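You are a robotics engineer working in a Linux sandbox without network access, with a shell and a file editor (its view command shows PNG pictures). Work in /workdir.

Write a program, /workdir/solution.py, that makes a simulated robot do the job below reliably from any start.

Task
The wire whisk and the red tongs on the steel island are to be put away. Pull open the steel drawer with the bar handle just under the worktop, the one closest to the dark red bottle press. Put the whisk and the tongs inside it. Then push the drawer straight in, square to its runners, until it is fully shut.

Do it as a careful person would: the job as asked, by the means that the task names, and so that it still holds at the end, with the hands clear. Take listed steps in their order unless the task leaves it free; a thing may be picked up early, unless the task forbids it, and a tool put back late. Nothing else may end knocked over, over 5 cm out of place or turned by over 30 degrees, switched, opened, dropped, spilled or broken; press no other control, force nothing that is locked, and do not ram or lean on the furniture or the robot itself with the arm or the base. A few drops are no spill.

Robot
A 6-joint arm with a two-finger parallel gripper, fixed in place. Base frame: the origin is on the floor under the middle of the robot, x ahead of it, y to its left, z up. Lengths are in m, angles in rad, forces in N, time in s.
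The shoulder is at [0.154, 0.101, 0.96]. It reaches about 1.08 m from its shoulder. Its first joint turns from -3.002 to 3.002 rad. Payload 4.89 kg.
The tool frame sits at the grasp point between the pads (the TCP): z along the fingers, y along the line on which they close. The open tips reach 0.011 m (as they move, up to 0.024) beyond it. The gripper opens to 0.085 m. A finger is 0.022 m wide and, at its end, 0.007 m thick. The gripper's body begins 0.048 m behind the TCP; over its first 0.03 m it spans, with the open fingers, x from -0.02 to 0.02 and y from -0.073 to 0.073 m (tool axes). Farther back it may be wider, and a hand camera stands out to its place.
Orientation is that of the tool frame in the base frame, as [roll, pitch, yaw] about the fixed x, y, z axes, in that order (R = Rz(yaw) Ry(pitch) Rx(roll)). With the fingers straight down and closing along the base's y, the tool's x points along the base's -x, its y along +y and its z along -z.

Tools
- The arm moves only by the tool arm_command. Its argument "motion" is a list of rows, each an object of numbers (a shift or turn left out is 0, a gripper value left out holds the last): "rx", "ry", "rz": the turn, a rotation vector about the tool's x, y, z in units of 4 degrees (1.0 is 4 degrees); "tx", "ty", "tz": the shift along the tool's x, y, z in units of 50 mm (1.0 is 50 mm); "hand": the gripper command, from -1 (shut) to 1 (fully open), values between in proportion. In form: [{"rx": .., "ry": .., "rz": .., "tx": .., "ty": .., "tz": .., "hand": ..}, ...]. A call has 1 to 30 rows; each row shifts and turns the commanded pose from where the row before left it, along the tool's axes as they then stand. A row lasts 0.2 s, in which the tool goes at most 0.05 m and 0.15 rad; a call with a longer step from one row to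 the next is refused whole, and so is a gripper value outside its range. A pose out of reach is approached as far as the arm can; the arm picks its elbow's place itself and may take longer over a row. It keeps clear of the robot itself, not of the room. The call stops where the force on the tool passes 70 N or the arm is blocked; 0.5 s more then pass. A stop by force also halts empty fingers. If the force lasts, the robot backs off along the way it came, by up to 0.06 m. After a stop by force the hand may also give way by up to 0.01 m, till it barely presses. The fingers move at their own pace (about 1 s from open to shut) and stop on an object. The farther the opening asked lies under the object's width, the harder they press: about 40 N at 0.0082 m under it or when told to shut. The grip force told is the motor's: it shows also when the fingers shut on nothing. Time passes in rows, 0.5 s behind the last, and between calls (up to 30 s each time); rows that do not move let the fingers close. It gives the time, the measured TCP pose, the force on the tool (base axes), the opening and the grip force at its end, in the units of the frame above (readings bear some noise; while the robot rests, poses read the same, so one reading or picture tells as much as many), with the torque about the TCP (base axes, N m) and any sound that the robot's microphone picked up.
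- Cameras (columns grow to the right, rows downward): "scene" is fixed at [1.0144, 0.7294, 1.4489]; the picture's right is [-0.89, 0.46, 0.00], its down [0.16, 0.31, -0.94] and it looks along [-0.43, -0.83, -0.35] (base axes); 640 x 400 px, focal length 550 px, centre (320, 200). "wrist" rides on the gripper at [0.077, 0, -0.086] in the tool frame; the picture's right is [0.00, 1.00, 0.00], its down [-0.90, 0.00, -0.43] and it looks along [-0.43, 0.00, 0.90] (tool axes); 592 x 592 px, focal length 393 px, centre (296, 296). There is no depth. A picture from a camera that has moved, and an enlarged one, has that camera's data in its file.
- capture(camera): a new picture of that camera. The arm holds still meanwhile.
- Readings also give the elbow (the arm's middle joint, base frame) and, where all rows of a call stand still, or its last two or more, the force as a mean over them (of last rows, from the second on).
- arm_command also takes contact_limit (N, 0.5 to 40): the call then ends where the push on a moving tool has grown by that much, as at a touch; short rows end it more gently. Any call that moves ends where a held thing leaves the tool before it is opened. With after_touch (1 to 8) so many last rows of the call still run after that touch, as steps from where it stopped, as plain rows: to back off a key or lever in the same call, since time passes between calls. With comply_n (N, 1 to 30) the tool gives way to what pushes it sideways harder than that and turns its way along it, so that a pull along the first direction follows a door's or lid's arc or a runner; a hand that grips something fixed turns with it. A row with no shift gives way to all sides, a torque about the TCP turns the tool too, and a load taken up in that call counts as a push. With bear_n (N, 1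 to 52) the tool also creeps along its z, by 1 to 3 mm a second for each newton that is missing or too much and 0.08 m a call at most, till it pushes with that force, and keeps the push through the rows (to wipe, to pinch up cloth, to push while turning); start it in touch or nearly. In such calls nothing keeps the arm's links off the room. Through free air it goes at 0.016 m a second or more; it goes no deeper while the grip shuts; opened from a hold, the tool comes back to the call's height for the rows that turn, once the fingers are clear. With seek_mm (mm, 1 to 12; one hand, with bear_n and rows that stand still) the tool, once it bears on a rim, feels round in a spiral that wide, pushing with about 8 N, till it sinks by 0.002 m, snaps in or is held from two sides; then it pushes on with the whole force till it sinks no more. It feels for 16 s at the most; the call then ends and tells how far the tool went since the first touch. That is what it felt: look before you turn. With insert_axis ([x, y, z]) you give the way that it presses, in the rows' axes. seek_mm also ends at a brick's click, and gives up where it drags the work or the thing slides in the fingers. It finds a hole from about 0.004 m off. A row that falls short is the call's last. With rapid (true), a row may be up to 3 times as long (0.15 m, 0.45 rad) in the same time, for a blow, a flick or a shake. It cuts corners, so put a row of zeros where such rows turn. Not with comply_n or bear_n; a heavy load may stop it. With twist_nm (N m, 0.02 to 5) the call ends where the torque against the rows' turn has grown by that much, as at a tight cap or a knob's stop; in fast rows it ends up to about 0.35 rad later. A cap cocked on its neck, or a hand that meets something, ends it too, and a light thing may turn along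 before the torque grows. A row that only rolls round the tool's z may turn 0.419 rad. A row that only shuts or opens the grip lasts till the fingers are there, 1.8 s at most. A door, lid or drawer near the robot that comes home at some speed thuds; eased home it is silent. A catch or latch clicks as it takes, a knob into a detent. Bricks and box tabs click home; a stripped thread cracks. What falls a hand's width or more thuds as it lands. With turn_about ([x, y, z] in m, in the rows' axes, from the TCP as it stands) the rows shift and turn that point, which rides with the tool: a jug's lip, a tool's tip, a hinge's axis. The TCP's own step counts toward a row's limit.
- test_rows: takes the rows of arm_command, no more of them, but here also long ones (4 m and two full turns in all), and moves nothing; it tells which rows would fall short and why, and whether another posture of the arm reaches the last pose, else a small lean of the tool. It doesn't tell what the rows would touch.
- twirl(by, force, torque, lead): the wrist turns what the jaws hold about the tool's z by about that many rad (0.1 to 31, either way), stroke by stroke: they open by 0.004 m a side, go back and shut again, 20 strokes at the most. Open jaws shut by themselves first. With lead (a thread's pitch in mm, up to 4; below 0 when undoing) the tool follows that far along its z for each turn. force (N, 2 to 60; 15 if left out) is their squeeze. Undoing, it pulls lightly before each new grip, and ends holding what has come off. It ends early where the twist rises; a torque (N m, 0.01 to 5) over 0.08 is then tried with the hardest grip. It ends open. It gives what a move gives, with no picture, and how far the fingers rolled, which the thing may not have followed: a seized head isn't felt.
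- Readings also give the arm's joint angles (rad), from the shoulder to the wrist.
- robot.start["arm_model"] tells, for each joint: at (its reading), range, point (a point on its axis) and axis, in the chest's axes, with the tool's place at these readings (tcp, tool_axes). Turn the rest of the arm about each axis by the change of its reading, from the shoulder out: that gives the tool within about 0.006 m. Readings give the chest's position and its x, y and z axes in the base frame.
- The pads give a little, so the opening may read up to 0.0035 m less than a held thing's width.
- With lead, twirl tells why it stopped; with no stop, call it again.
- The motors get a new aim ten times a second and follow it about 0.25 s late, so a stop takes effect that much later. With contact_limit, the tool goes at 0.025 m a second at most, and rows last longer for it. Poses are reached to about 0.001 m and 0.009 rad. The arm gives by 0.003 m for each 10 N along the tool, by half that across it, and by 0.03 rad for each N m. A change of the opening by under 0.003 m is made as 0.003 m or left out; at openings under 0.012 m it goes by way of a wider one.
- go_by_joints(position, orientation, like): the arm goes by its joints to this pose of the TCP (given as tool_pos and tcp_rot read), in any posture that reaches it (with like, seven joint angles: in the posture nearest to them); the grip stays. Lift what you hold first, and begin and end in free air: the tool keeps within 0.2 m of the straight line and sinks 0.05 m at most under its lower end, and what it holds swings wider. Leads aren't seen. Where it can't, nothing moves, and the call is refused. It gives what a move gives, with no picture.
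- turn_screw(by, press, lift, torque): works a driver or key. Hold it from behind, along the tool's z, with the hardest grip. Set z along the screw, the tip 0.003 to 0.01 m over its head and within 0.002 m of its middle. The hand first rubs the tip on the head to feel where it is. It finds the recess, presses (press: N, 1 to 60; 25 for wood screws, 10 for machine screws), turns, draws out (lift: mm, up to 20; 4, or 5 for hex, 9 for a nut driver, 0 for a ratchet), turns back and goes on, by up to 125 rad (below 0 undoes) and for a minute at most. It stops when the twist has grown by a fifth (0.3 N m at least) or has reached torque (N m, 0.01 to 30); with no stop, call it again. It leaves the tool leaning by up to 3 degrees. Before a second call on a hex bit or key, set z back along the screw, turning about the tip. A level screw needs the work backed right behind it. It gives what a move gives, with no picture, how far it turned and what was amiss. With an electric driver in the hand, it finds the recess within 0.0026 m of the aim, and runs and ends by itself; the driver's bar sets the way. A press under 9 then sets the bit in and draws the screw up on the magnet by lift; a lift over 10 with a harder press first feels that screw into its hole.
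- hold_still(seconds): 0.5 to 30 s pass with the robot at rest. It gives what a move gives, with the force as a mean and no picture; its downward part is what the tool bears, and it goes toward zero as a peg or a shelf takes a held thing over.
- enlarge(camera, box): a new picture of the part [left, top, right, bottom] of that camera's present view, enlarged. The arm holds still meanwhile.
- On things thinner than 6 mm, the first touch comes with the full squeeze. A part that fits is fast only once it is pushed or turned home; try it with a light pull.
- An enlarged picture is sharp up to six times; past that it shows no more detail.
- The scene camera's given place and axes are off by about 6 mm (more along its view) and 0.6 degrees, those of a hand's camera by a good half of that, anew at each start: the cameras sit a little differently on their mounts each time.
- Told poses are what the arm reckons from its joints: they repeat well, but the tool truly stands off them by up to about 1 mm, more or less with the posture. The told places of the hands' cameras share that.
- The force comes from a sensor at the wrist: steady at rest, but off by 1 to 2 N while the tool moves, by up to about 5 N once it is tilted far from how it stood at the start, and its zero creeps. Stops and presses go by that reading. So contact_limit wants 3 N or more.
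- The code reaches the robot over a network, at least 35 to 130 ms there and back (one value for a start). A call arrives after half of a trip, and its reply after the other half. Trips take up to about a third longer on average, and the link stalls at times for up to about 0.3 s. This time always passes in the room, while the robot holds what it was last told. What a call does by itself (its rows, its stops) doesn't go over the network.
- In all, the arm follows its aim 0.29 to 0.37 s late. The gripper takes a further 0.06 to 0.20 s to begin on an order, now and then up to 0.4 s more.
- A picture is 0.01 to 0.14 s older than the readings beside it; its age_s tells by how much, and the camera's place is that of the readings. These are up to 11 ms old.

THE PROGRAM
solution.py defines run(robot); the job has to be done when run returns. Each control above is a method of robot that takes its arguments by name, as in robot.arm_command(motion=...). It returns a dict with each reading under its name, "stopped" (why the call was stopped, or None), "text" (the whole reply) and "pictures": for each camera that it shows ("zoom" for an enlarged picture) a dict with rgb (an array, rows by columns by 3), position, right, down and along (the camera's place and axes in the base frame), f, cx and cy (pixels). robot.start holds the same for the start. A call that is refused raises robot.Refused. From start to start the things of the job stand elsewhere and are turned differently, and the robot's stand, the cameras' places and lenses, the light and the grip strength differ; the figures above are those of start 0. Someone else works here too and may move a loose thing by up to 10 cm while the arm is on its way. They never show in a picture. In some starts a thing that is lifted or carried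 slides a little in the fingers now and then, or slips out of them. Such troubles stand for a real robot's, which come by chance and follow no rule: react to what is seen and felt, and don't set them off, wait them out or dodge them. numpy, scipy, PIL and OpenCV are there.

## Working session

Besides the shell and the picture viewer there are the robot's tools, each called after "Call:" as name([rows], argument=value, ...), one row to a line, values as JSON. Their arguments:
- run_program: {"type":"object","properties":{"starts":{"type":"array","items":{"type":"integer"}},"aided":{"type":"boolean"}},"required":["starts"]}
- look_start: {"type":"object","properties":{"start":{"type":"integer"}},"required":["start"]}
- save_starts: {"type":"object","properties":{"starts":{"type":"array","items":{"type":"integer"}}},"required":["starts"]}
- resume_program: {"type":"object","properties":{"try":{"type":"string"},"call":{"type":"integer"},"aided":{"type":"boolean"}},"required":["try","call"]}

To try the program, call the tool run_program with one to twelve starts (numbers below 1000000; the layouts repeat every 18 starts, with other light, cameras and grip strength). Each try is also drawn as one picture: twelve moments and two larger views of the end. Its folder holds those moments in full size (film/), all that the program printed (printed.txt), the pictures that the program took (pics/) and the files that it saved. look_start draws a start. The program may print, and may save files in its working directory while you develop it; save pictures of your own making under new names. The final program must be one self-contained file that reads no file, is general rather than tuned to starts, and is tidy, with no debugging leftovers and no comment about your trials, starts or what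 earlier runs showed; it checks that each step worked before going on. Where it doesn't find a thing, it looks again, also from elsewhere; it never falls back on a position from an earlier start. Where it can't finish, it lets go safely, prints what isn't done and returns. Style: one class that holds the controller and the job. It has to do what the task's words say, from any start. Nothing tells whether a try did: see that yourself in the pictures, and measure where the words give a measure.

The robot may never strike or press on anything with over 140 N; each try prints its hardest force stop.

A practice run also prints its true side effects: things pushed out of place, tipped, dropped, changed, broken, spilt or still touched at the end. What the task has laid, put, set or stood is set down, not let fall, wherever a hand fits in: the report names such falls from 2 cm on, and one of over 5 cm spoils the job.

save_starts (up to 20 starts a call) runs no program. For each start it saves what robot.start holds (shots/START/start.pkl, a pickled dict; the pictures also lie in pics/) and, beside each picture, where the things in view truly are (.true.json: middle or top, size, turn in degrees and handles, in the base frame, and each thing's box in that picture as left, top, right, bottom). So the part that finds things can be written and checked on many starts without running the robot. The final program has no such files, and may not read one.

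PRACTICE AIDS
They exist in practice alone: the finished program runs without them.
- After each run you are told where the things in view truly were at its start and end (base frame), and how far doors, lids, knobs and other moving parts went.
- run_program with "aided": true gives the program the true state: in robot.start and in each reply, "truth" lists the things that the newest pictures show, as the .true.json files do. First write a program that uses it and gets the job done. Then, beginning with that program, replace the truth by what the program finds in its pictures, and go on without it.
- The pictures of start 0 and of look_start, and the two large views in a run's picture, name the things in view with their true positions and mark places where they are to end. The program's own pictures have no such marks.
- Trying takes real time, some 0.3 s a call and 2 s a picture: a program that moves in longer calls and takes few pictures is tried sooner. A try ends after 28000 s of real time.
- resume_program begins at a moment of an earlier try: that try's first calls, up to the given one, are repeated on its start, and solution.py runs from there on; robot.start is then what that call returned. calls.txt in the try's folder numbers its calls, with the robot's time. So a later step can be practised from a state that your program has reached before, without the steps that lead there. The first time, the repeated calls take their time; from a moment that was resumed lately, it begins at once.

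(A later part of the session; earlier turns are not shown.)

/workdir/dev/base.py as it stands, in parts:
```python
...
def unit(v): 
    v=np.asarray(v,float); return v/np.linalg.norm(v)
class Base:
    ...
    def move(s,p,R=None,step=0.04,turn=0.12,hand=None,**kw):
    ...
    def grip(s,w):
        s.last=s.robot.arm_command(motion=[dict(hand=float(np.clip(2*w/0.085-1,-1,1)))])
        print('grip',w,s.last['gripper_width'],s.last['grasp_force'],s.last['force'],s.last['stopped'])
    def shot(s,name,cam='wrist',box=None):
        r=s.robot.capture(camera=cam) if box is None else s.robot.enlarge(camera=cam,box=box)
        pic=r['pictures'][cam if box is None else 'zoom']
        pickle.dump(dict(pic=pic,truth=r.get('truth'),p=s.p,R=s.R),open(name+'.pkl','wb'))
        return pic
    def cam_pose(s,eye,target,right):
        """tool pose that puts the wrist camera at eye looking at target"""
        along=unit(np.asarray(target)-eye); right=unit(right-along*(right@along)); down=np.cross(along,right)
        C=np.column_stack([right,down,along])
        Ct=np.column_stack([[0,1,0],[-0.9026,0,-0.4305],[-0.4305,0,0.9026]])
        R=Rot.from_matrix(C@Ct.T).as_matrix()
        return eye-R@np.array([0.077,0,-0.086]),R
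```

View /workdir/runs/002_start0/film.png

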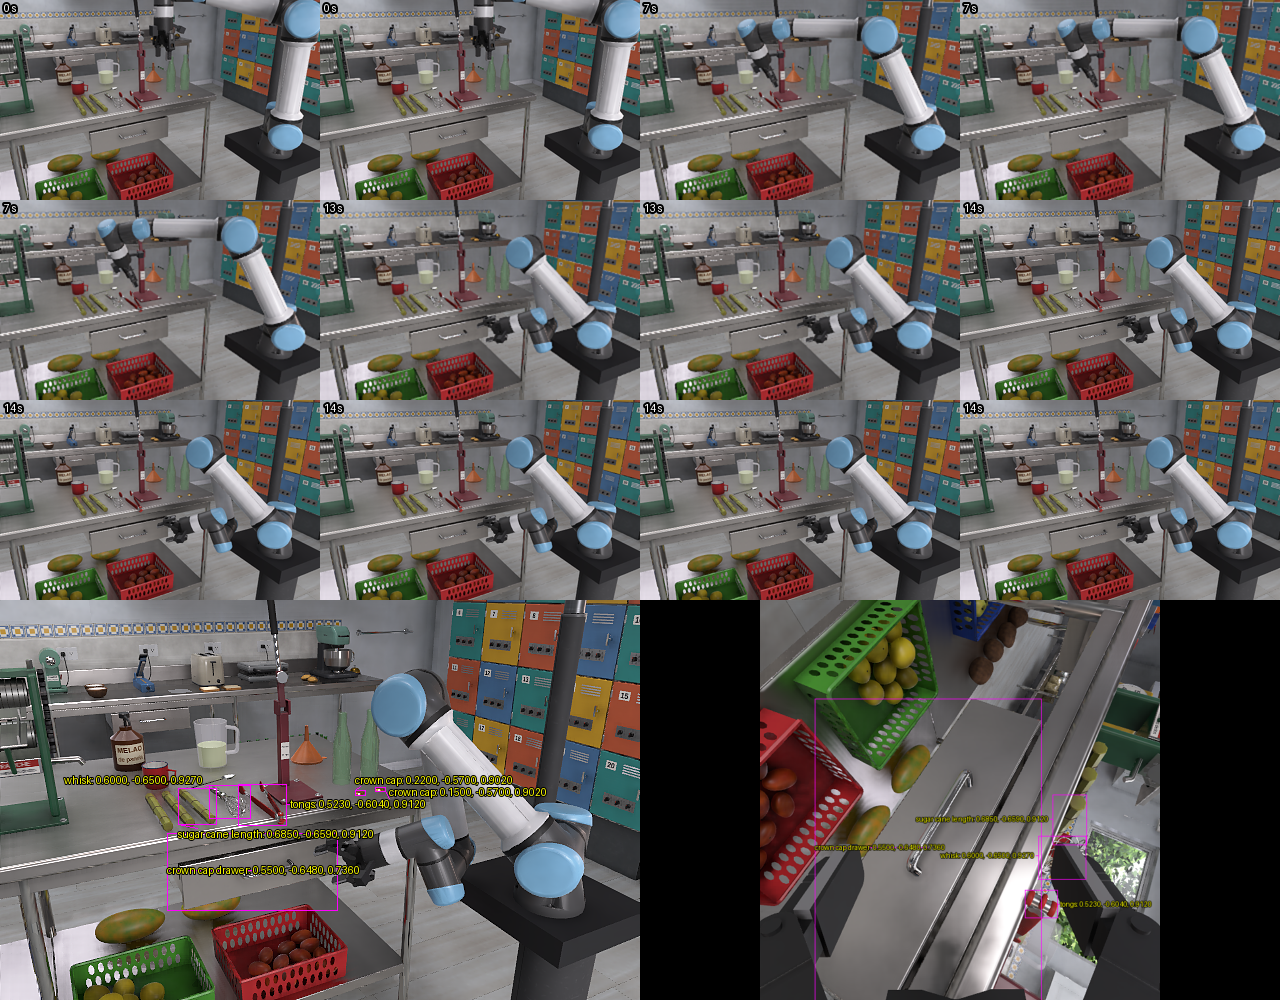

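```bash
cd /workdir; cat > dev/sheet.py <<'EOF'
import sys,cv2,numpy as np
def sheet(files,out,cols=3,size=None):
    ims=[cv2.imread(f) if isinstance(f,str) else f for f in files]
    if size: ims=[cv2.resize(i,(size,int(i.shape[0]*size/i.shape[1])),interpolation=cv2.INTER_AREA) for i in ims]
    h=max(i.shape[0] for i in ims); w=max(i.shape[1] for i in ims)
    rows=(len(ims)+cols-1)//cols
    S=np.zeros((rows*h,cols*w,3),np.uint8)
    for k,i in enumerate(ims):
        if i.ndim==2: i=cv2.cvtColor(i,cv2.COLOR_GRAY2BGR)
        S[k//cols*h:k//cols*h+i.shape[0],k%cols*w:k%cols*w+i.shape[1]]=i
    cv2.imwrite(out,S)
if __name__=='__main__':
    sheet(sys.argv[4:],sys.argv[1],int(sys.argv[2]),int(sys.argv[3]) or None)
EOF
R=runs/002_start0/pics; python3 dev/sheet.py pics/t.png 3 592 $R/003_wrist.png $R/005_wrist.png $R/006_zoom.png $R/009_wrist.png $R/011_wrist.png $R/001_zoom.png; cat $R/001_zoom.json $R/006_zoom.json; file $R/*zoom.png
```

```text
{"position": [1.0144, 0.7294, 1.4489], "right": [-0.8889, 0.4582, 0.0], "down": [0.1614, 0.3131, -0.9359], "along": [-0.4288, -0.8319, -0.3523], "f": 1465.3, "cx": 480.0, "cy": 106.7, "age_s": 0.037}{"position": [0.5826, -0.4648, 1.2896], "right": [-0.0042, 0.9668, -0.2552], "down": [1.0, 0.0044, 0.0003], "along": [0.0014, -0.2552, -0.9668], "f": 774.9, "cx": 386.8, "cy": 386.8, "age_s": 0.047}bash: file: command not found
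```

View /workdir/pics/t.png

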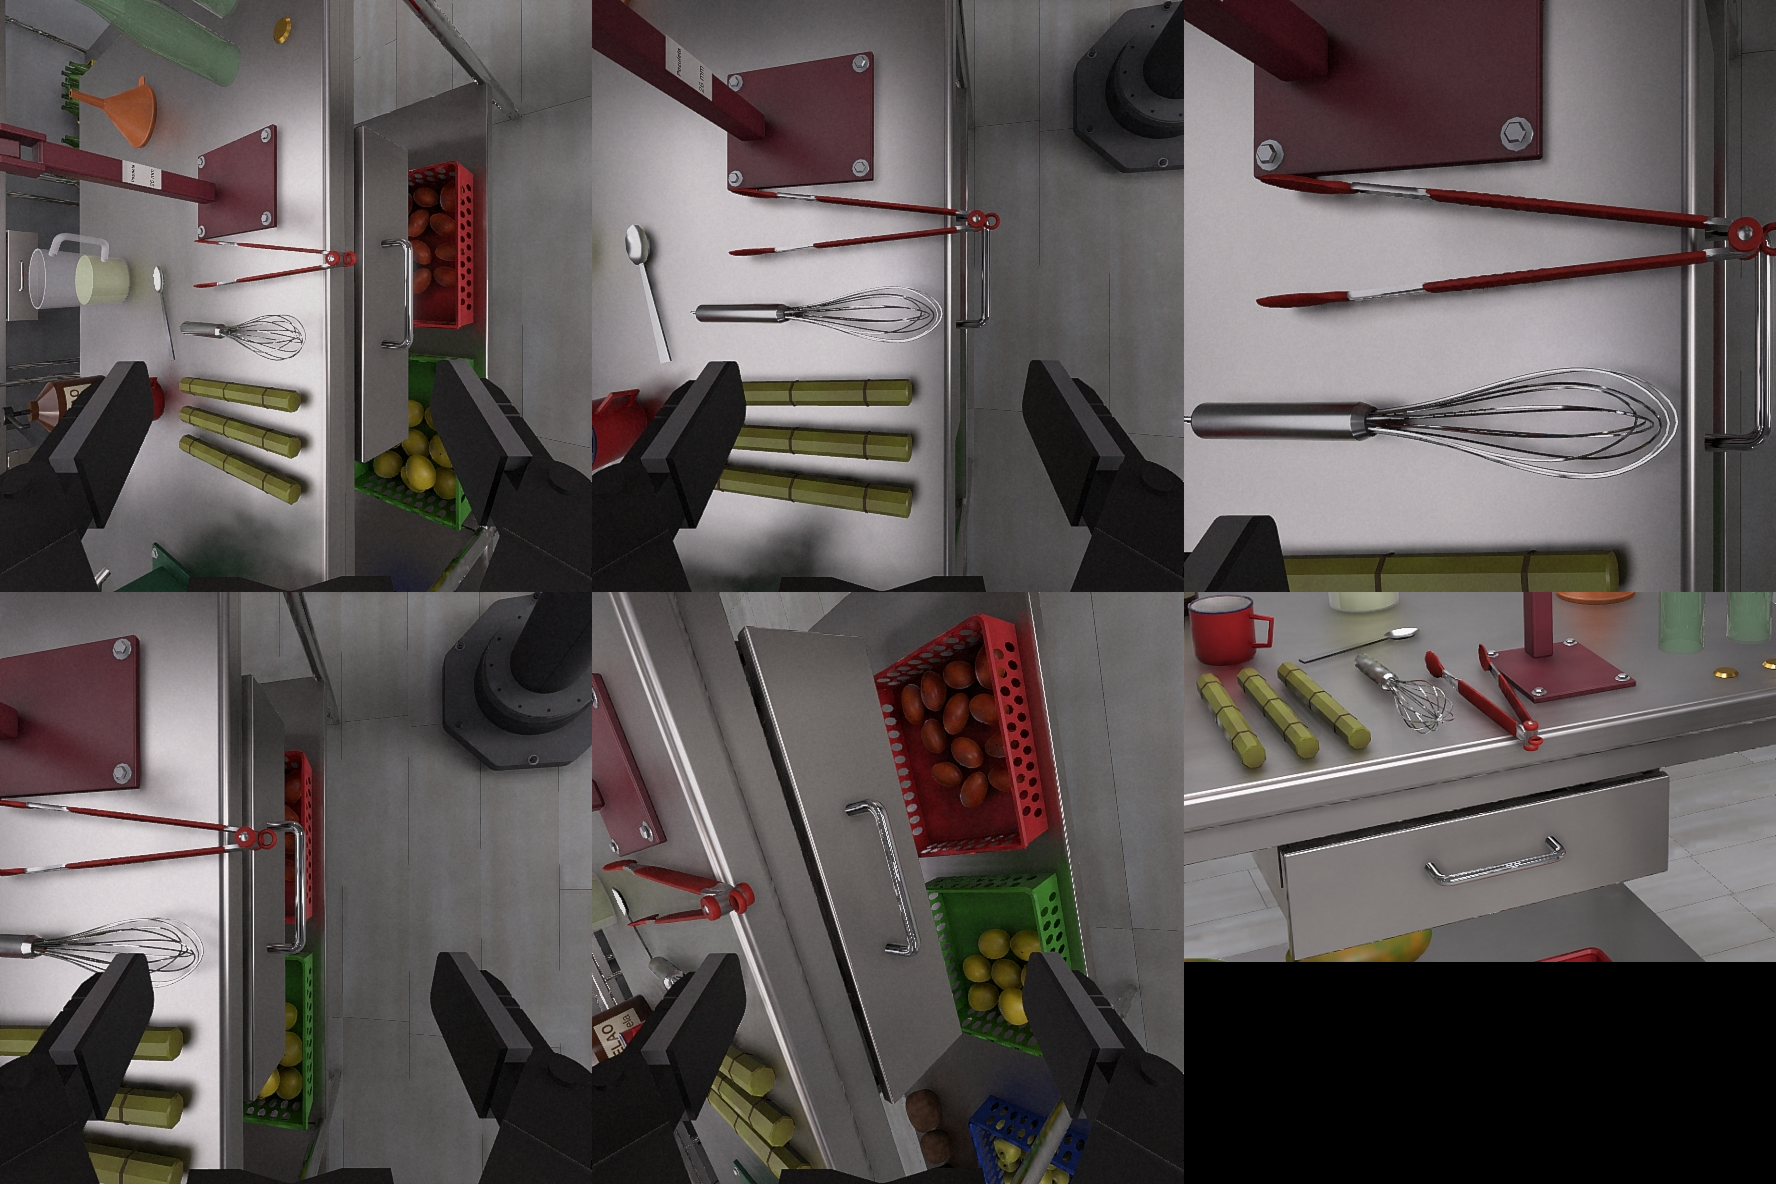

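```bash
cd /workdir; cat > dev/tri.py <<'EOF'
import pickle,numpy as np,cv2
def load(f): return pickle.load(open(f,'rb'))['pic']
def ray(c,u,v):
    d=c['along']+c['right']*(u-c['cx'])/c['f']+c['down']*(v-c['cy'])/c['f']; return d/np.linalg.norm(d)
def proj(c,P):
    d=np.asarray(P)-c['position']; z=d@c['along']
    return np.stack([c['cx']+c['f']*(d@c['right'])/z,c['cy']+c['f']*(d@c['down'])/z],-1)
def tri(obs):
    A=np.zeros((3,3));b=np.zeros(3)
    for c,u,v in obs:
        d=ray(c,u,v);M=np.eye(3)-np.outer(d,d);A+=M;b+=M@c['position']
    P=np.linalg.solve(A,b)
    return P.round(4),[ (proj(c,P)-[u,v]).round(1).tolist() for c,u,v in obs]
def onz(c,u,v,z):
    d=ray(c,u,v); return c['position']+d*(z-c['position'][2])/d[2]
def rect(c,o,ex,ey,w,h,res=0.001):
    X,Y=np.meshgrid(np.arange(w),np.arange(h))
    P=np.asarray(o)+X[...,None]*res*np.asarray(ex)+Y[...,None]*res*np.asarray(ey)
    m=(proj(c,P)-0.5).astype(np.float32)
    return cv2.remap(np.ascontiguousarray(c['rgb'][:,:,::-1]),m[...,0],m[...,1],cv2.INTER_LINEAR)
EOF
cd dev; python3 -c "
from tri import *
R='../runs/002_start0/'
v1,v2,v3,v4,vz=[load(R+n+'.pkl') for n in('v1','v2','v3','v4','v2z')]
print('bolt FR',tri([(v1,267,134),(v2,860-592,62),(v3,122,648-592)]))
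print('bolt FL',tri([(v1,267,218),(v2,860-592,168),(v3,122,773-592),(v4,645-592,831-592)]))
print('bolt BL',tri([(v1,202,229),(v2,735-592,178)]))
print('bolt BR',tri([(v1,202,163),(v2,735-592,82)]))
print('front top R',tri([(v1,360,127),(v3,252,676-592),(v4,744-592,627-592)]))
print('front top L',tri([(v1,365,462),(v3,254,1101-592),(v4,893-592,1102-592)]))
print('front bot R',tri([(v1,407,147),(v4,864-592,636-592)]))
print('front bot L',tri([(v1,408,424),(v4,960-592,1028-592)]))
print('post R',tri([(v1,382,243),(v3,268,823-592),(v4,849-592,809-592)]))
print('post L',tri([(v1,383,346),(v3,269,949-592),(v4,888-592,948-592)]))
print('pivot tongs',tri([(v1,336,258),(v2,977-592,219),(v3,247,837-592),(v4,710-592,907-592)]))
for z in (0.9,):
  print('edge',onz(v1,329,100,z),onz(v1,329,500,z),onz(v2,950-592,100,z),onz(v2,950-592,500,z),onz(v3,228,100,z))
print('bar',onz(v1,409,295,.765),onz(v2,987-592,280,.765),onz(v3,302,290,.765),onz(v4,896-592,875-592,.765))
im=rect(vz,[0.35,-0.45,0.915],[1,0,0],[0,-1,0],700,800,0.0005)
im2=rect(v2,[0.35,-0.45,0.915],[1,0,0],[0,-1,0],700,800,0.0005)
for i in (im,im2):
  for k in range(0,800,100):
    cv2.line(i,(0,k),(700,k),(0,255,255),1);cv2.line(i,(k,0),(k,800),(0,255,255),1)
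cv2.imwrite('../pics/t.png',np.hstack([im,im2]))
"
```

```text
bolt FR (array([ 0.3435, -0.5965,  0.908 ]), [[-0.1, 0.4], [-0.3, -0.1], [0.6, -0.5]])
bolt FL (array([ 0.4524, -0.5939,  0.9118]), [[-1.1, 0.2], [0.5, -1.0], [0.2, -0.7], [2.1, 1.0]])
bolt BL (array([ 0.4499, -0.7439,  0.9079]), [[0.4, 1.1], [-0.4, -1.6]])
bolt BR (array([ 0.3468, -0.7415,  0.9107]), [[-0.2, -0.5], [0.2, 0.7]])
front top R (array([ 0.3283, -0.514 ,  0.815 ]), [[1.6, -0.6], [-1.3, -1.5], [0.4, 3.0]])
front top L (array([ 0.77  , -0.5102,  0.8145]), [[-1.2, 0.6], [0.5, -1.9], [1.0, 0.9]])
front bot R (array([ 0.3207, -0.5171,  0.6845]), [[0.0, 1.4], [-0.8, -2.3]])
front bot L (array([ 0.7437, -0.4972,  0.7114]), [[2.4, 1.9], [-3.2, -2.0]])
post R (array([ 0.4768, -0.5108,  0.7673]), [[0.6, -0.4], [-0.2, 1.2], [-0.9, -0.7]])
post L (array([ 0.6208, -0.5103,  0.7665]), [[0.1, -0.5], [-0.6, -0.4], [0.8, 1.2]])
pivot tongs (array([ 0.5118, -0.4773,  0.9211]), [[-2.1, 0.3], [0.9, -0.5], [0.6, -0.7], [2.6, 0.2]])
edge [ 0.32894726 -0.50092171  0.9       ] [ 0.78322807 -0.50021412  0.9       ] [ 0.38977842 -0.50531768  0.9       ] [ 0.78382981 -0.50359991  0.9       ] [ 0.38928394 -0.50233379  0.9       ]
bar [ 0.55020315 -0.47196886  0.765     ] [ 0.56199611 -0.47072602  0.765     ] [ 0.54381431 -0.47075943  0.765     ] [ 0.54369117 -0.47376784  0.765     ]
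```

View /workdir/pics/t.png

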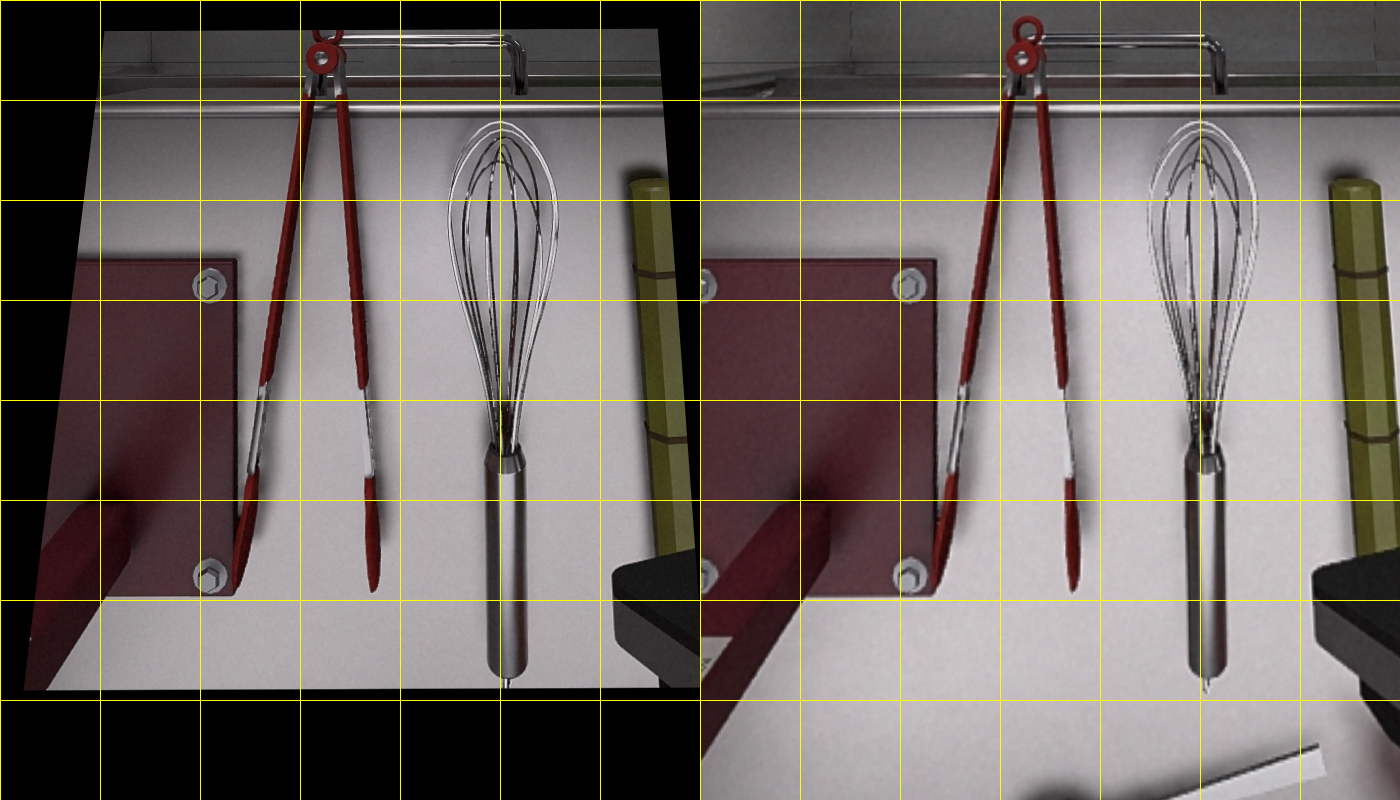

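```bash
cd /workdir/dev; cat > kin.py <<'EOF'
import numpy as np
from scipy.spatial.transform import Rotation as Rot
def spin(axis,a):
    K=np.array([[0,-axis[2],axis[1]],[axis[2],0,-axis[0]],[-axis[1],axis[0],0]])
    return np.eye(3)+np.sin(a)*K+(1-np.cos(a))*K@K
class Arm:
    def __init__(s,start):
        m=start['arm_model']; C=np.array(start['chest axes']).T; o=np.array(start['chest position'])
        s.use=[i for i,a in enumerate(m['axis']) if np.linalg.norm(a)>0.5]
        s.at=np.array(m['at'])[s.use]; s.rng=np.array(m['range'])[s.use]
        s.pt=np.array(m['point'])[s.use]@C.T+o; s.ax=np.array(m['axis'])[s.use]@C.T
        s.ax/=np.linalg.norm(s.ax,axis=1)[:,None]
        s.tcp=C@np.array(m['tcp'])+o; s.R0=Rot.from_matrix(C@np.array(m['tool_axes']).T).as_matrix()
    def fk(s,q):
        R=np.eye(3);t=np.zeros(3);P=[];A=[]
        for i in range(6):
            p=R@s.pt[i]+t;a=R@s.ax[i];P.append(p);A.append(a)
            S=spin(a,q[i]-s.at[i]);R=S@R;t=S@(t-p)+p
        return R@s.tcp+t,R@s.R0,np.array(P),np.array(A)
    def ik(s,p,R,q):
        q=q.copy()
        for _ in range(40):
            pc,Rc,P,A=s.fk(q)
            e=np.r_[p-pc,Rot.from_matrix(R@Rc.T).as_rotvec()]
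            if np.linalg.norm(e)<1e-3: return q
            J=np.vstack([np.cross(A,pc-P).T,A.T])
            d=np.linalg.solve(J.T@J+1e-4*np.eye(6),J.T@e)
            q=np.clip(q+d*min(1,0.5/np.abs(d).max()),s.rng[:,0]+0.05,s.rng[:,1]-0.05)
        return None
    def caps(s,q):
        p,R,P,A=s.fk(q); L=A[1]; x,y,z=R.T
        return [(P[1],P[2]+0.131*L,0.055),(P[2]+0.16*L,P[2],0.062),(P[2],P[3],0.042),(P[3]-0.02*L,P[4],0.043),(P[4]-0.02*A[4],P[4]+0.1*A[4],0.043),(p-0.262*z,p-0.11*z,0.043),
                (p-0.07*z-0.045*y,p-0.07*z+0.045*y,0.028),(p-0.1*z+0.085*x,p-0.11*z+0.03*x,0.025)]
EOF
python3 -c "
from tri import *
from kin import *
from sheet import sheet
out=[]
for s in (3,7,13,14,5,2):
    d=pickle.load(open(f'../shots/{s}/start.pkl','rb'));a=Arm(d);c=d['pictures']['scene']
    q=np.array(d['joint angles'])[a.use]
    im=cv2.resize(c['rgb'][:,:,::-1],None,fx=2.5,fy=2.5,interpolation=cv2.INTER_CUBIC)
    for A,B,r in a.caps(q):
        for t in np.linspace(0,1,2 if np.linalg.norm(A-B)<0.2 else 5):
            P=A+(B-A)*t;uv=proj(c,P)*2.5;z=(P-c['position'])@c['along']
            cv2.circle(im,tuple(uv.astype(int).tolist()),int(2.5*r*c['f']/z),(0,255,0),1)
    x=int(proj(c,a.fk(q)[0])[0]*2.5); x=max(0,min(x-300,900))
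    out.append(im[:600,x:x+600])
sheet(out,'../pics/t.png',3)
"
```

```text
(no output)
```

View /workdir/pics/t.png

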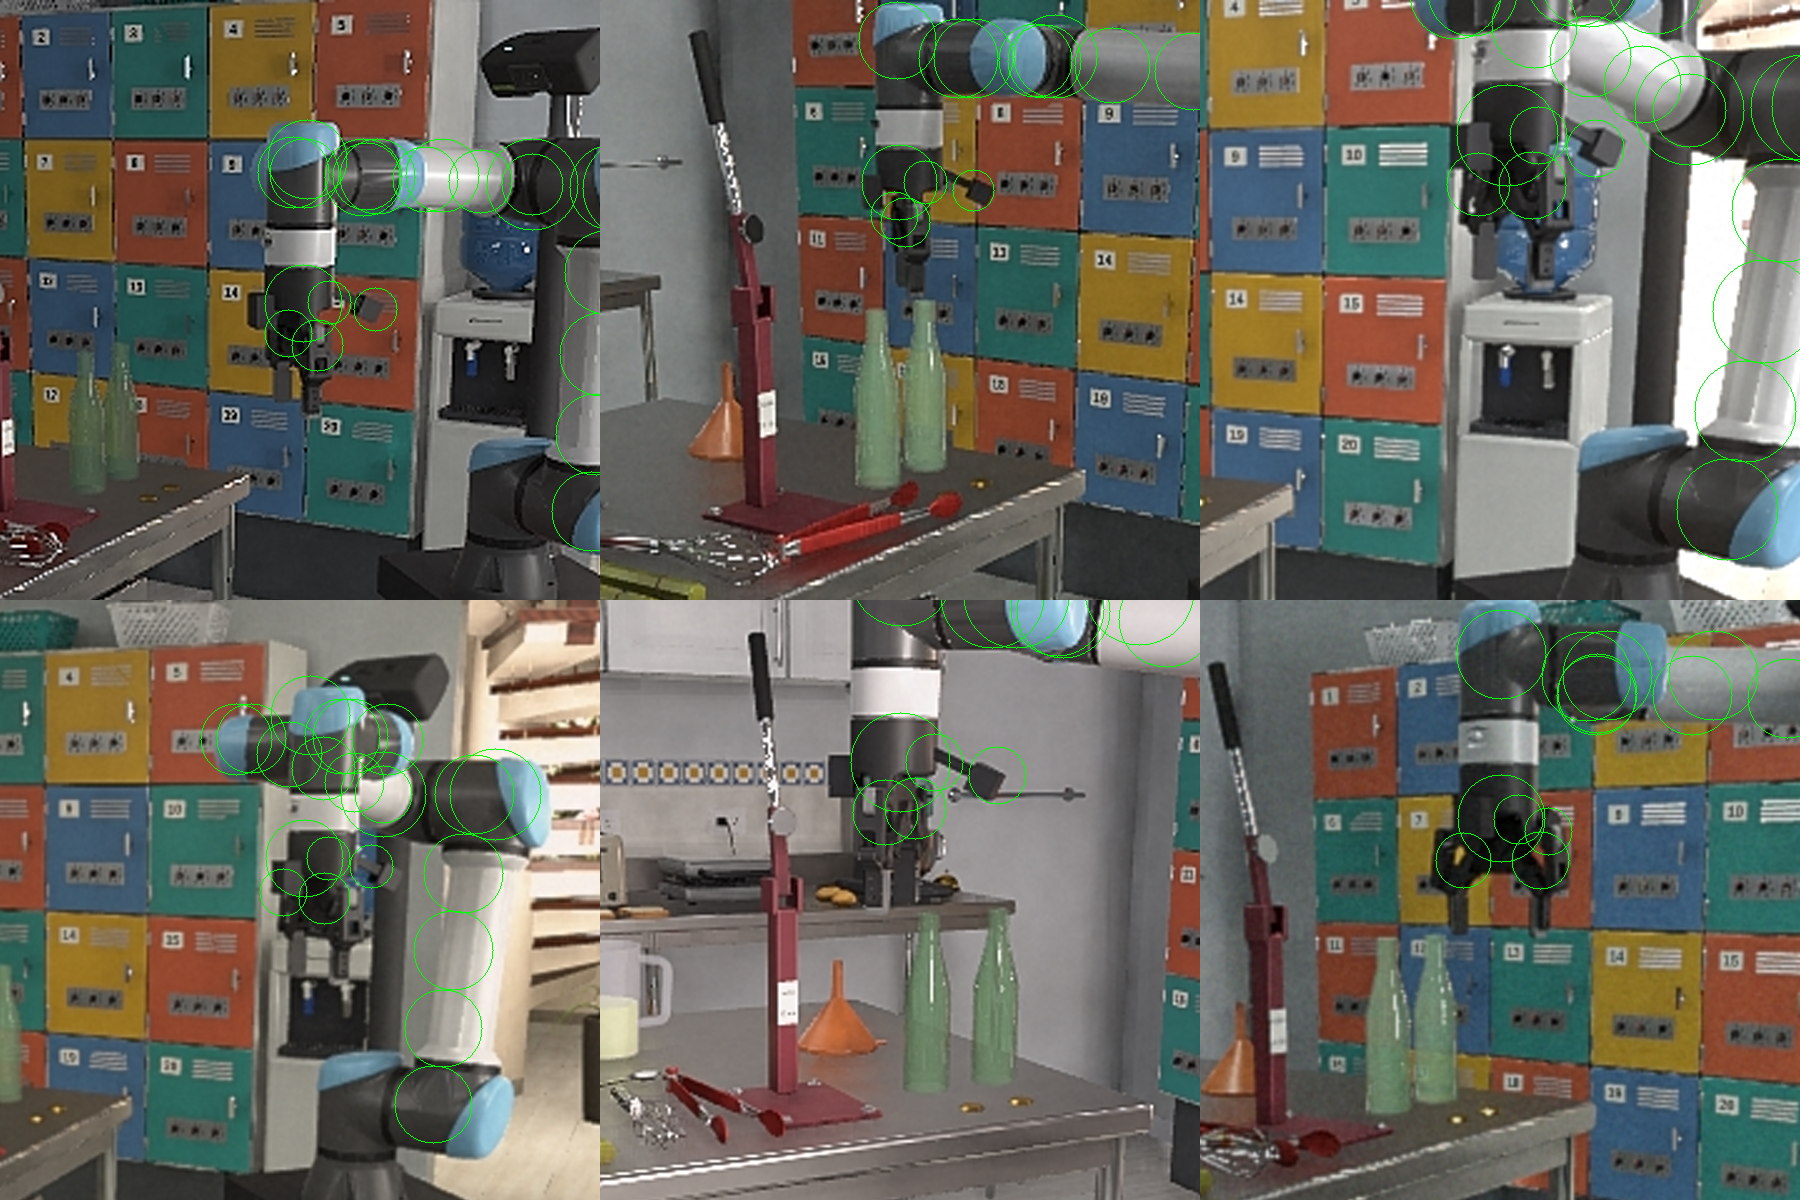

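```bash
cd /workdir/dev; python3 -c "
from tri import *
from kin import *
import json
UP=np.array([0,0,1.])
for s in (0,4,1,3,7,9,11,15):
    d=pickle.load(open(f'../shots/{s}/start.pkl','rb'));a=Arm(d)
    t=json.load(open(f'../shots/{s}/pics/000_scene.true.json'))['things'][0]
    H=np.array(t['handles'][0]);n=np.array(t['axis']);n/=np.linalg.norm(n);u=np.cross(n,UP)
    q0=np.array(d['joint angles'])[a.use]
    for th in (25,35,45,55):
        z=-UP*np.cos(np.radians(th))-n*np.sin(np.radians(th));x=-u;R=np.column_stack([x,np.cross(z,x),z])
        o=''
        for out in (0,0.32):
            q=a.ik(H+n*out,R,q0)
            cl=9
            for A,B,r in a.caps(q)[:6]:
                for f in np.linspace(0,1,10):
                    P=A+(B-A)*f; dn=max((P-H)@n+0.03,0); dz=max(P[2]-0.9,0)
                    cl=min(cl,np.hypot(dn,dz)-r)
            o+=f'  {q.round(2)} cl {cl:.3f}'
        print(s,th,o)
"
cd /workdir; cat > dev/e2.py <<'EOF'
def run(robot):
    b=Base(robot)
    tr=robot.start['truth']
    d=[t for t in tr if 'drawer' in t['name']][0]
    H=np.array(d['handles'][0]); n=unit(d['axis']); u=np.cross(n,UP)
    P=lambda a,o,z: np.array([*(H+a*u+o*n)[:2],z])
    th=np.radians(40); z=-UP*np.cos(th)-n*np.sin(th); x=-u; R=np.column_stack([x,np.cross(z,x),z])
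    b.move(H-0.25*z,R); b.shot('a1')
    b.move(H-0.08*z,R,hand=-0.2); b.shot('a2')
    b.move(H,R,step=0.02,contact_limit=8); b.shot('a3')
    b.grip(0); print(b.last['text'])
    b.shot('a4')
    b.move(b.p+0.05*n,step=0.015,comply_n=8); print(b.last['text'])
    for i in range(5):
        b.move(b.p+0.05*n,step=0.015,comply_n=8)
    b.move(b.p+0.04*n,step=0.004,contact_limit=12); print(b.last['text'])
    b.move(b.p-0.003*n)
    b.grip(0.034)
    b.move(b.p-0.1*z)
    b.shot('s',cam='scene',box=[100,150,500,400])
    p,R=b.cam_pose(P(0.0,0.2,1.25),P(0.0,0.12,0.7),n); 
    b.move(b.p+0.1*UP)
    b.move(p,R); b.shot('d1')
    p,R=b.cam_pose(P(-0.1,0.12,1.1),P(0.0,0.12,0.7),n); 
    b.move(p,R); b.shot('d2')
    p,R=b.cam_pose(P(0.05,0.3,1.1),P(0.05,0.1,0.7),n); 
    b.move(p,R); b.shot('d3')
    Rd=np.column_stack([-u,n,-UP])
    b.move(P(0,0.15,0.9),Rd,hand=-1)
    b.move(P(0,0.15,0.76),Rd); b.shot('d4')
    b.move(P(0,0.15,0.66),Rd,step=0.005,contact_limit=4); print(b.last['text']); b.shot('d5')
    b.move(P(0,0.15,0.95),Rd)
EOF
cat dev/base.py dev/e2.py > solution.py
```

```text
0 25   [-0.86  0.73  1.82  2.89  1.85 -0.91] cl 0.034  [-0.37  0.53  2.19  2.89  1.98 -0.41] cl 0.315
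0 35   [-0.82  0.78  1.86  3.12  1.97 -0.92] cl 0.050  [-0.3   0.6   2.19  3.    2.15 -0.36] cl 0.337
0 45   [-0.78  0.86  1.88  3.35  2.1  -0.95] cl 0.065  [-0.23  0.68  2.18  3.09  2.33 -0.32] cl 0.358
0 55   [-0.75  0.95  1.86  3.59  2.22 -1.02] cl 0.077  [-0.18  0.78  2.16  3.19  2.51 -0.3 ] cl 0.378
4 25   [-0.81  0.69  1.91  2.92  1.87 -0.86] cl 0.034  [-0.27  0.52  2.2   2.84  1.99 -0.3 ] cl 0.302
4 35   [-0.76  0.74  1.95  3.14  2.   -0.86] cl 0.050  [-0.2   0.58  2.19  2.91  2.17 -0.24] cl 0.324
4 45   [-0.72  0.82  1.96  3.36  2.13 -0.89] cl 0.065  [-0.13  0.65  2.18  2.96  2.35 -0.18] cl 0.346
4 55   [-0.68  0.93  1.94  3.6   2.26 -0.95] cl 0.077  [-0.07  0.74  2.16  3.    2.53 -0.13] cl 0.366
1 25   [-0.01  0.63  2.06  3.    1.87 -0.84] cl 0.034  [ 0.59  0.47  2.28  2.85  2.   -0.22] cl 0.293
1 35   [ 0.04  0.69  2.09  3.22  2.01 -0.84] cl 0.050  [ 0.67  0.54  2.27  2.89  2.18 -0.14] cl 0.316
1 45   [ 0.09  0.78  2.1   3.45  2.15 -0.87] cl 0.065  [ 0.74  0.61  2.25  2.91  2.36 -0.06] cl 0.337
1 55   [ 0.14  0.9   2.08  3.69  2.28 -0.92] cl 0.077  [0.8  0.69 2.22 2.89 2.53 0.02] cl 0.357
3 25   [-0.07  0.66  1.97  2.98  1.85 -0.91] cl 0.033  [ 0.48  0.48  2.29  2.92  1.99 -0.34] cl 0.307
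3 35   [-0.03  0.72  2.02  3.21  1.98 -0.91] cl 0.050  [ 0.56  0.55  2.29  3.    2.16 -0.28] cl 0.328
3 45   [ 0.02  0.81  2.03  3.45  2.1  -0.94] cl 0.065  [ 0.63  0.64  2.27  3.06  2.34 -0.22] cl 0.349
3 55   [ 0.06  0.92  2.01  3.69  2.23 -1.  ] cl 0.077  [ 0.69  0.73  2.25  3.11  2.52 -0.17] cl 0.368
7 25   [-0.09  0.58  2.18  3.11  1.85 -0.92] cl 0.034  [ 0.56  0.42  2.43  2.95  2.   -0.25] cl 0.296
7 35   [-0.03  0.66  2.22  3.35  1.97 -0.92] cl 0.050  [ 0.65  0.49  2.41  3.    2.18 -0.16] cl 0.317
7 45   [ 0.02  0.76  2.22  3.6   2.1  -0.94] cl 0.065  [ 0.73  0.57  2.39  3.01  2.35 -0.07] cl 0.338
7 55   [ 0.06  0.89  2.2   3.85  2.23 -0.99] cl 0.077  [0.8  0.66 2.36 3.   2.53 0.03] cl 0.357
9 25   [ 0.12  0.64  2.    2.92  1.91 -0.71] cl 0.033  [ 0.71  0.53  2.12  2.69  2.01 -0.09] cl 0.281
9 35   [ 0.18  0.7   2.03  3.11  2.06 -0.7 ] cl 0.050  [ 0.78  0.58  2.1   2.69  2.18 -0.01] cl 0.305
9 45   [ 0.23  0.78  2.03  3.3   2.22 -0.72] cl 0.065  [0.84 0.65 2.07 2.66 2.35 0.08] cl 0.328
9 55   [ 0.28  0.89  2.01  3.51  2.37 -0.77] cl 0.077  [0.89 0.71 2.04 2.6  2.52 0.19] cl 0.349
11 25   [ 0.85  0.75  1.76  2.81  1.89 -0.77] cl 0.034  [ 1.35  0.59  2.02  2.72  2.   -0.25] cl 0.296
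11 35   [ 0.89  0.79  1.8   3.01  2.03 -0.78] cl 0.050  [ 1.41  0.64  2.02  2.77  2.17 -0.19] cl 0.320
11 45   [ 0.94  0.86  1.81  3.21  2.18 -0.81] cl 0.065  [ 1.47  0.71  2.    2.81  2.35 -0.14] cl 0.342
11 55   [ 0.97  0.96  1.8   3.43  2.32 -0.87] cl 0.077  [ 1.52  0.78  1.98  2.83  2.53 -0.08] cl 0.363
15 25   [ 0.85  0.65  1.98  2.93  1.9  -0.77] cl 0.034  [ 1.43  0.52  2.16  2.75  2.   -0.16] cl 0.288
15 35   [ 0.91  0.71  2.01  3.13  2.04 -0.76] cl 0.050  [ 1.5   0.58  2.14  2.77  2.18 -0.09] cl 0.311
15 45   [ 0.96  0.8   2.02  3.33  2.19 -0.78] cl 0.065  [ 1.57  0.64  2.12  2.77  2.36 -0.01] cl 0.333
15 55   [ 1.    0.9   1.99  3.55  2.33 -0.84] cl 0.077  [1.62 0.71 2.09 2.74 2.53 0.08] cl 0.354
```

Call:
run_program(starts=[0], aided=true)

```text
start 0: the program ran to its end; ended at 41 s after 32 calls; force stops 0; side effects: none; picture: runs/003_start0/film.png
truly, at the start (base frame, m): crown cap drawer middle [0.55, -0.648, 0.736], slid to 0.0 (shut 0.0, open 0.32); whisk middle [0.6, -0.65, 0.927], turned 90.0 degrees; tongs middle [0.523, -0.604, 0.912], turned -92.0 degrees
truly, at the end (base frame, m): crown cap drawer middle [0.55, -0.33, 0.736], slid to 0.3186 (shut 0.0, open 0.32); whisk middle [0.6, -0.65, 0.927], turned 90.0 degrees; island drawer3 top [0.55, -0.416, 0.699], turned -180.0 degrees; tongs middle [0.523, -0.604, 0.912], turned -92.0 degrees; spare crown cap middle [0.572, -0.304, 0.701], turned 90.0 degrees; spare crown cap middle [0.565, -0.351, 0.701], turned 90.0 degrees; spare crown cap middle [0.507, -0.292, 0.701], turned 90.0 degrees; spare crown cap middle [0.491, -0.351, 0.701], turned 90.0 degrees; spare crown cap middle [0.612, -0.291, 0.701], turned 90.0 degrees; spare crown cap middle [0.632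, -0.349, 0.701], turned 90.0 degrees; spare crown cap middle [0.443, -0.287, 0.701], turned 90.0 degrees; spare crown cap middle [0.435, -0.363, 0.701], turned 90.0 degrees; sugar cane length middle [0.685, -0.659, 0.912], turned -176.0 degrees; sugar cane length middle [0.735, -0.66, 0.912], turned -178.0 degrees; sugar cane length middle [0.785, -0.66, 0.912], turned -180.0 degrees; crown cap middle [0.22, -0.57, 0.902], turned 90.0 degrees
truly, parts that move: crown cap drawer slides from 0 (shut) to 320 (open) mm: 0 at the start, 0 to 320 on the way, 318.6 at the end
[3.316, -2.618]
chest position: [0.0, 0.0001, 0.96]
chest axes: [[1.0, 0.0001, 0.0], [-0.0001, 1.0, 0.0001], [0.0, -0.0001, 1.0]]
stopped in row 9: the force on the tool changed by as much as was asked; the commanded pose now lies on the row's line, as far along as the tool got
move [ 0.55   -0.1531  0.765 ] -> [0.5498, -0.1515, 0.7647] rot err 0.0041 None [-4.6, 5.1, 1.8] [-0.269, 0.637, 0.0, 2.19, 3.047, 2.241, -0.349] []
grip 0.034 0.034 0.1 [-0.6, 1.3, -0.8] None
move [ 0.5498 -0.0872  0.8413] -> [0.5498, -0.0886, 0.8412] rot err 0.0 None [-0.6, 0.9, -1.5] [-0.138, 0.415, 0.0, 2.176, 2.707, 2.262, -0.187] []
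move [ 0.5498 -0.0886  0.9412] -> [0.5495, -0.0885, 0.941] rot err 0.002 None [-0.6, 1.4, -1.3] [-0.14, 0.199, 0.0, 2.101, 2.417, 2.258, -0.188] []
move [ 0.5825 -0.2859  1.1404] -> [0.5809, -0.2862, 1.14] rot err 0.0098 None [0.4, 0.7, -0.5] [-0.588, 0.422, 0.0, 1.047, 1.168, 1.92, -0.497] []
move [ 0.5084 -0.35    1.0004] -> [0.5081, -0.3501, 1.0006] rot err 0.004 None [0.4, -0.1, 0.3] [-0.836, 0.286, 0.0, 1.587, 1.733, 1.721, -0.826] []
move [ 0.6325 -0.2195  1.0009] -> [0.6334, -0.2192, 1.0012] rot err 0.0047 None [-0.5, 0.0, -0.9] [-0.374, 0.496, 0.0, 1.351, 1.545, 2.131, -0.183] []
move [ 0.55 -0.32  0.9 ] -> [0.5492, -0.3206, 0.9005] rot err 0.0069 None [0.1, 0.2, 0.3] [-0.808, 0.344, 0.0, 1.817, 2.164, 1.578, -0.81] []
move [ 0.55 -0.32  0.76] -> [0.5495, -0.3196, 0.7598] rot err 0.0021 None [-0.2, 0.5, 0.4] [-0.81, 0.581, 0.0, 1.915, 2.498, 1.569, -0.81] []
move [ 0.55 -0.32  0.66] -> [0.5497, -0.3196, 0.7229] rot err 0.0021 stopped in row 10: the force on the tool changed by as much as was asked; the commanded pose now lies on the row's line, as far along as the tool got [0.2, 0.1, 1.2] [-0.81, 0.658, 0.0, 1.922, 2.58, 1.571, -0.81] []
time: 39.2
tool_pos: [0.5497, -0.3196, 0.7229]
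tcp_rot: [3.141, 0.002, 3.142]
force: [0.2, 0.1, 1.2]
ft_torque: [-0.01, 0.01, 0.01]
gripper_width: 0.0
grasp_force: 30.4
joint angles: [-0.81, 0.658, 0.0, 1.922, 2.58, 1.571, -0.81]
elbow: [0.244, -0.1832, 1.2959]
joints allow a turn about the tool's z of: [3.84, -2.094]
chest position: [0.0, 0.0001, 0.96]
chest axes: [[1.0, 0.0, 0.0], [0.0, 1.0, 0.0], [0.0, 0.0, 1.0]]
stopped in row 10: the force on the tool changed by as much as was asked; the commanded pose now lies on the row's line, as far along as the tool got
move [ 0.55 -0.32  0.95] -> [0.5503, -0.3196, 0.9499] rot err 0.0069 None [-0.3, -0.3, -0.5] [-0.808, 0.286, 0.0, 1.751, 2.035, 1.573, -0.801] []
```

```bash
cd /workdir; R=runs/003_start0; grep -E "^(move|grip)" $R/printed.txt | cut -c1-220 | head -14; python3 dev/sheet.py pics/t.png 3 592 $(ls $R/pics/*.png | tail -n +3 | head -9)
```

```text
move [ 0.55   -0.3093  0.9565] -> [0.5502, -0.31, 0.957] rot err 0.0041 None [-0.8, 0.9, -0.1] [-0.569, 0.281, 0.0, 2.039, 2.745, 2.143, -0.7] []
move [ 0.55   -0.4186  0.8263] -> [0.5495, -0.4178, 0.8255] rot err 0.0069 None [-0.9, 1.1, -0.9] [-0.735, 0.642, 0.0, 1.97, 3.122, 2.07, -0.86] []
move [ 0.55  -0.47   0.765] -> [0.5503, -0.4704, 0.7651] rot err 0.0026 None [-0.9, 1.4, -0.8] [-0.803, 0.815, 0.0, 1.873, 3.232, 2.032, -0.935] []
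grip 0 0.0115 39.9 [-0.8, 3.9, -0.6] None
gripper_width: 0.0115
move [ 0.5503 -0.42    0.7648] -> [0.5502, -0.4223, 0.765] rot err 0.002 None [-4.7, -3.6, -0.3] [-0.742, 0.784, 0.0, 1.953, 3.257, 2.063, -0.88] []
gripper_width: 0.0115
move [ 0.5502 -0.3723  0.765 ] -> [0.5502, -0.3725, 0.7649] rot err 0.0028 None [-4.0, -2.9, -0.9] [-0.668, 0.752, 0.0, 2.025, 3.26, 2.1, -0.806] []
move [ 0.5502 -0.3225  0.7649] -> [0.55, -0.3217, 0.765] rot err 0.0 None [-4.5, -3.0, -1.2] [-0.588, 0.724, 0.0, 2.086, 3.248, 2.136, -0.721] []
move [ 0.55   -0.2717  0.765 ] -> [0.55, -0.2722, 0.7649] rot err 0.002 None [-5.2, -3.5, -0.7] [-0.503, 0.698, 0.0, 2.133, 3.217, 2.171, -0.627] []
move [ 0.55   -0.2222  0.7649] -> [0.5499, -0.2222, 0.765] rot err 0.002 None [-5.7, -3.2, -0.4] [-0.408, 0.672, 0.0, 2.168, 3.161, 2.204, -0.518] []
move [ 0.5499 -0.1722  0.765 ] -> [0.5498, -0.1721, 0.7649] rot err 0.0 None [-4.3, -3.4, -0.5] [-0.309, 0.648, 0.0, 2.187, 3.084, 2.232, -0.398] []
move [ 0.5498 -0.1321  0.7649] -> [0.55, -0.1501, 0.765] rot err 0.0046 stopped in row 9: the force on the tool changed by as much as was asked; the commanded pose now lies on the row's line, as far along as the tool got
gripper_width: 0.0115
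```

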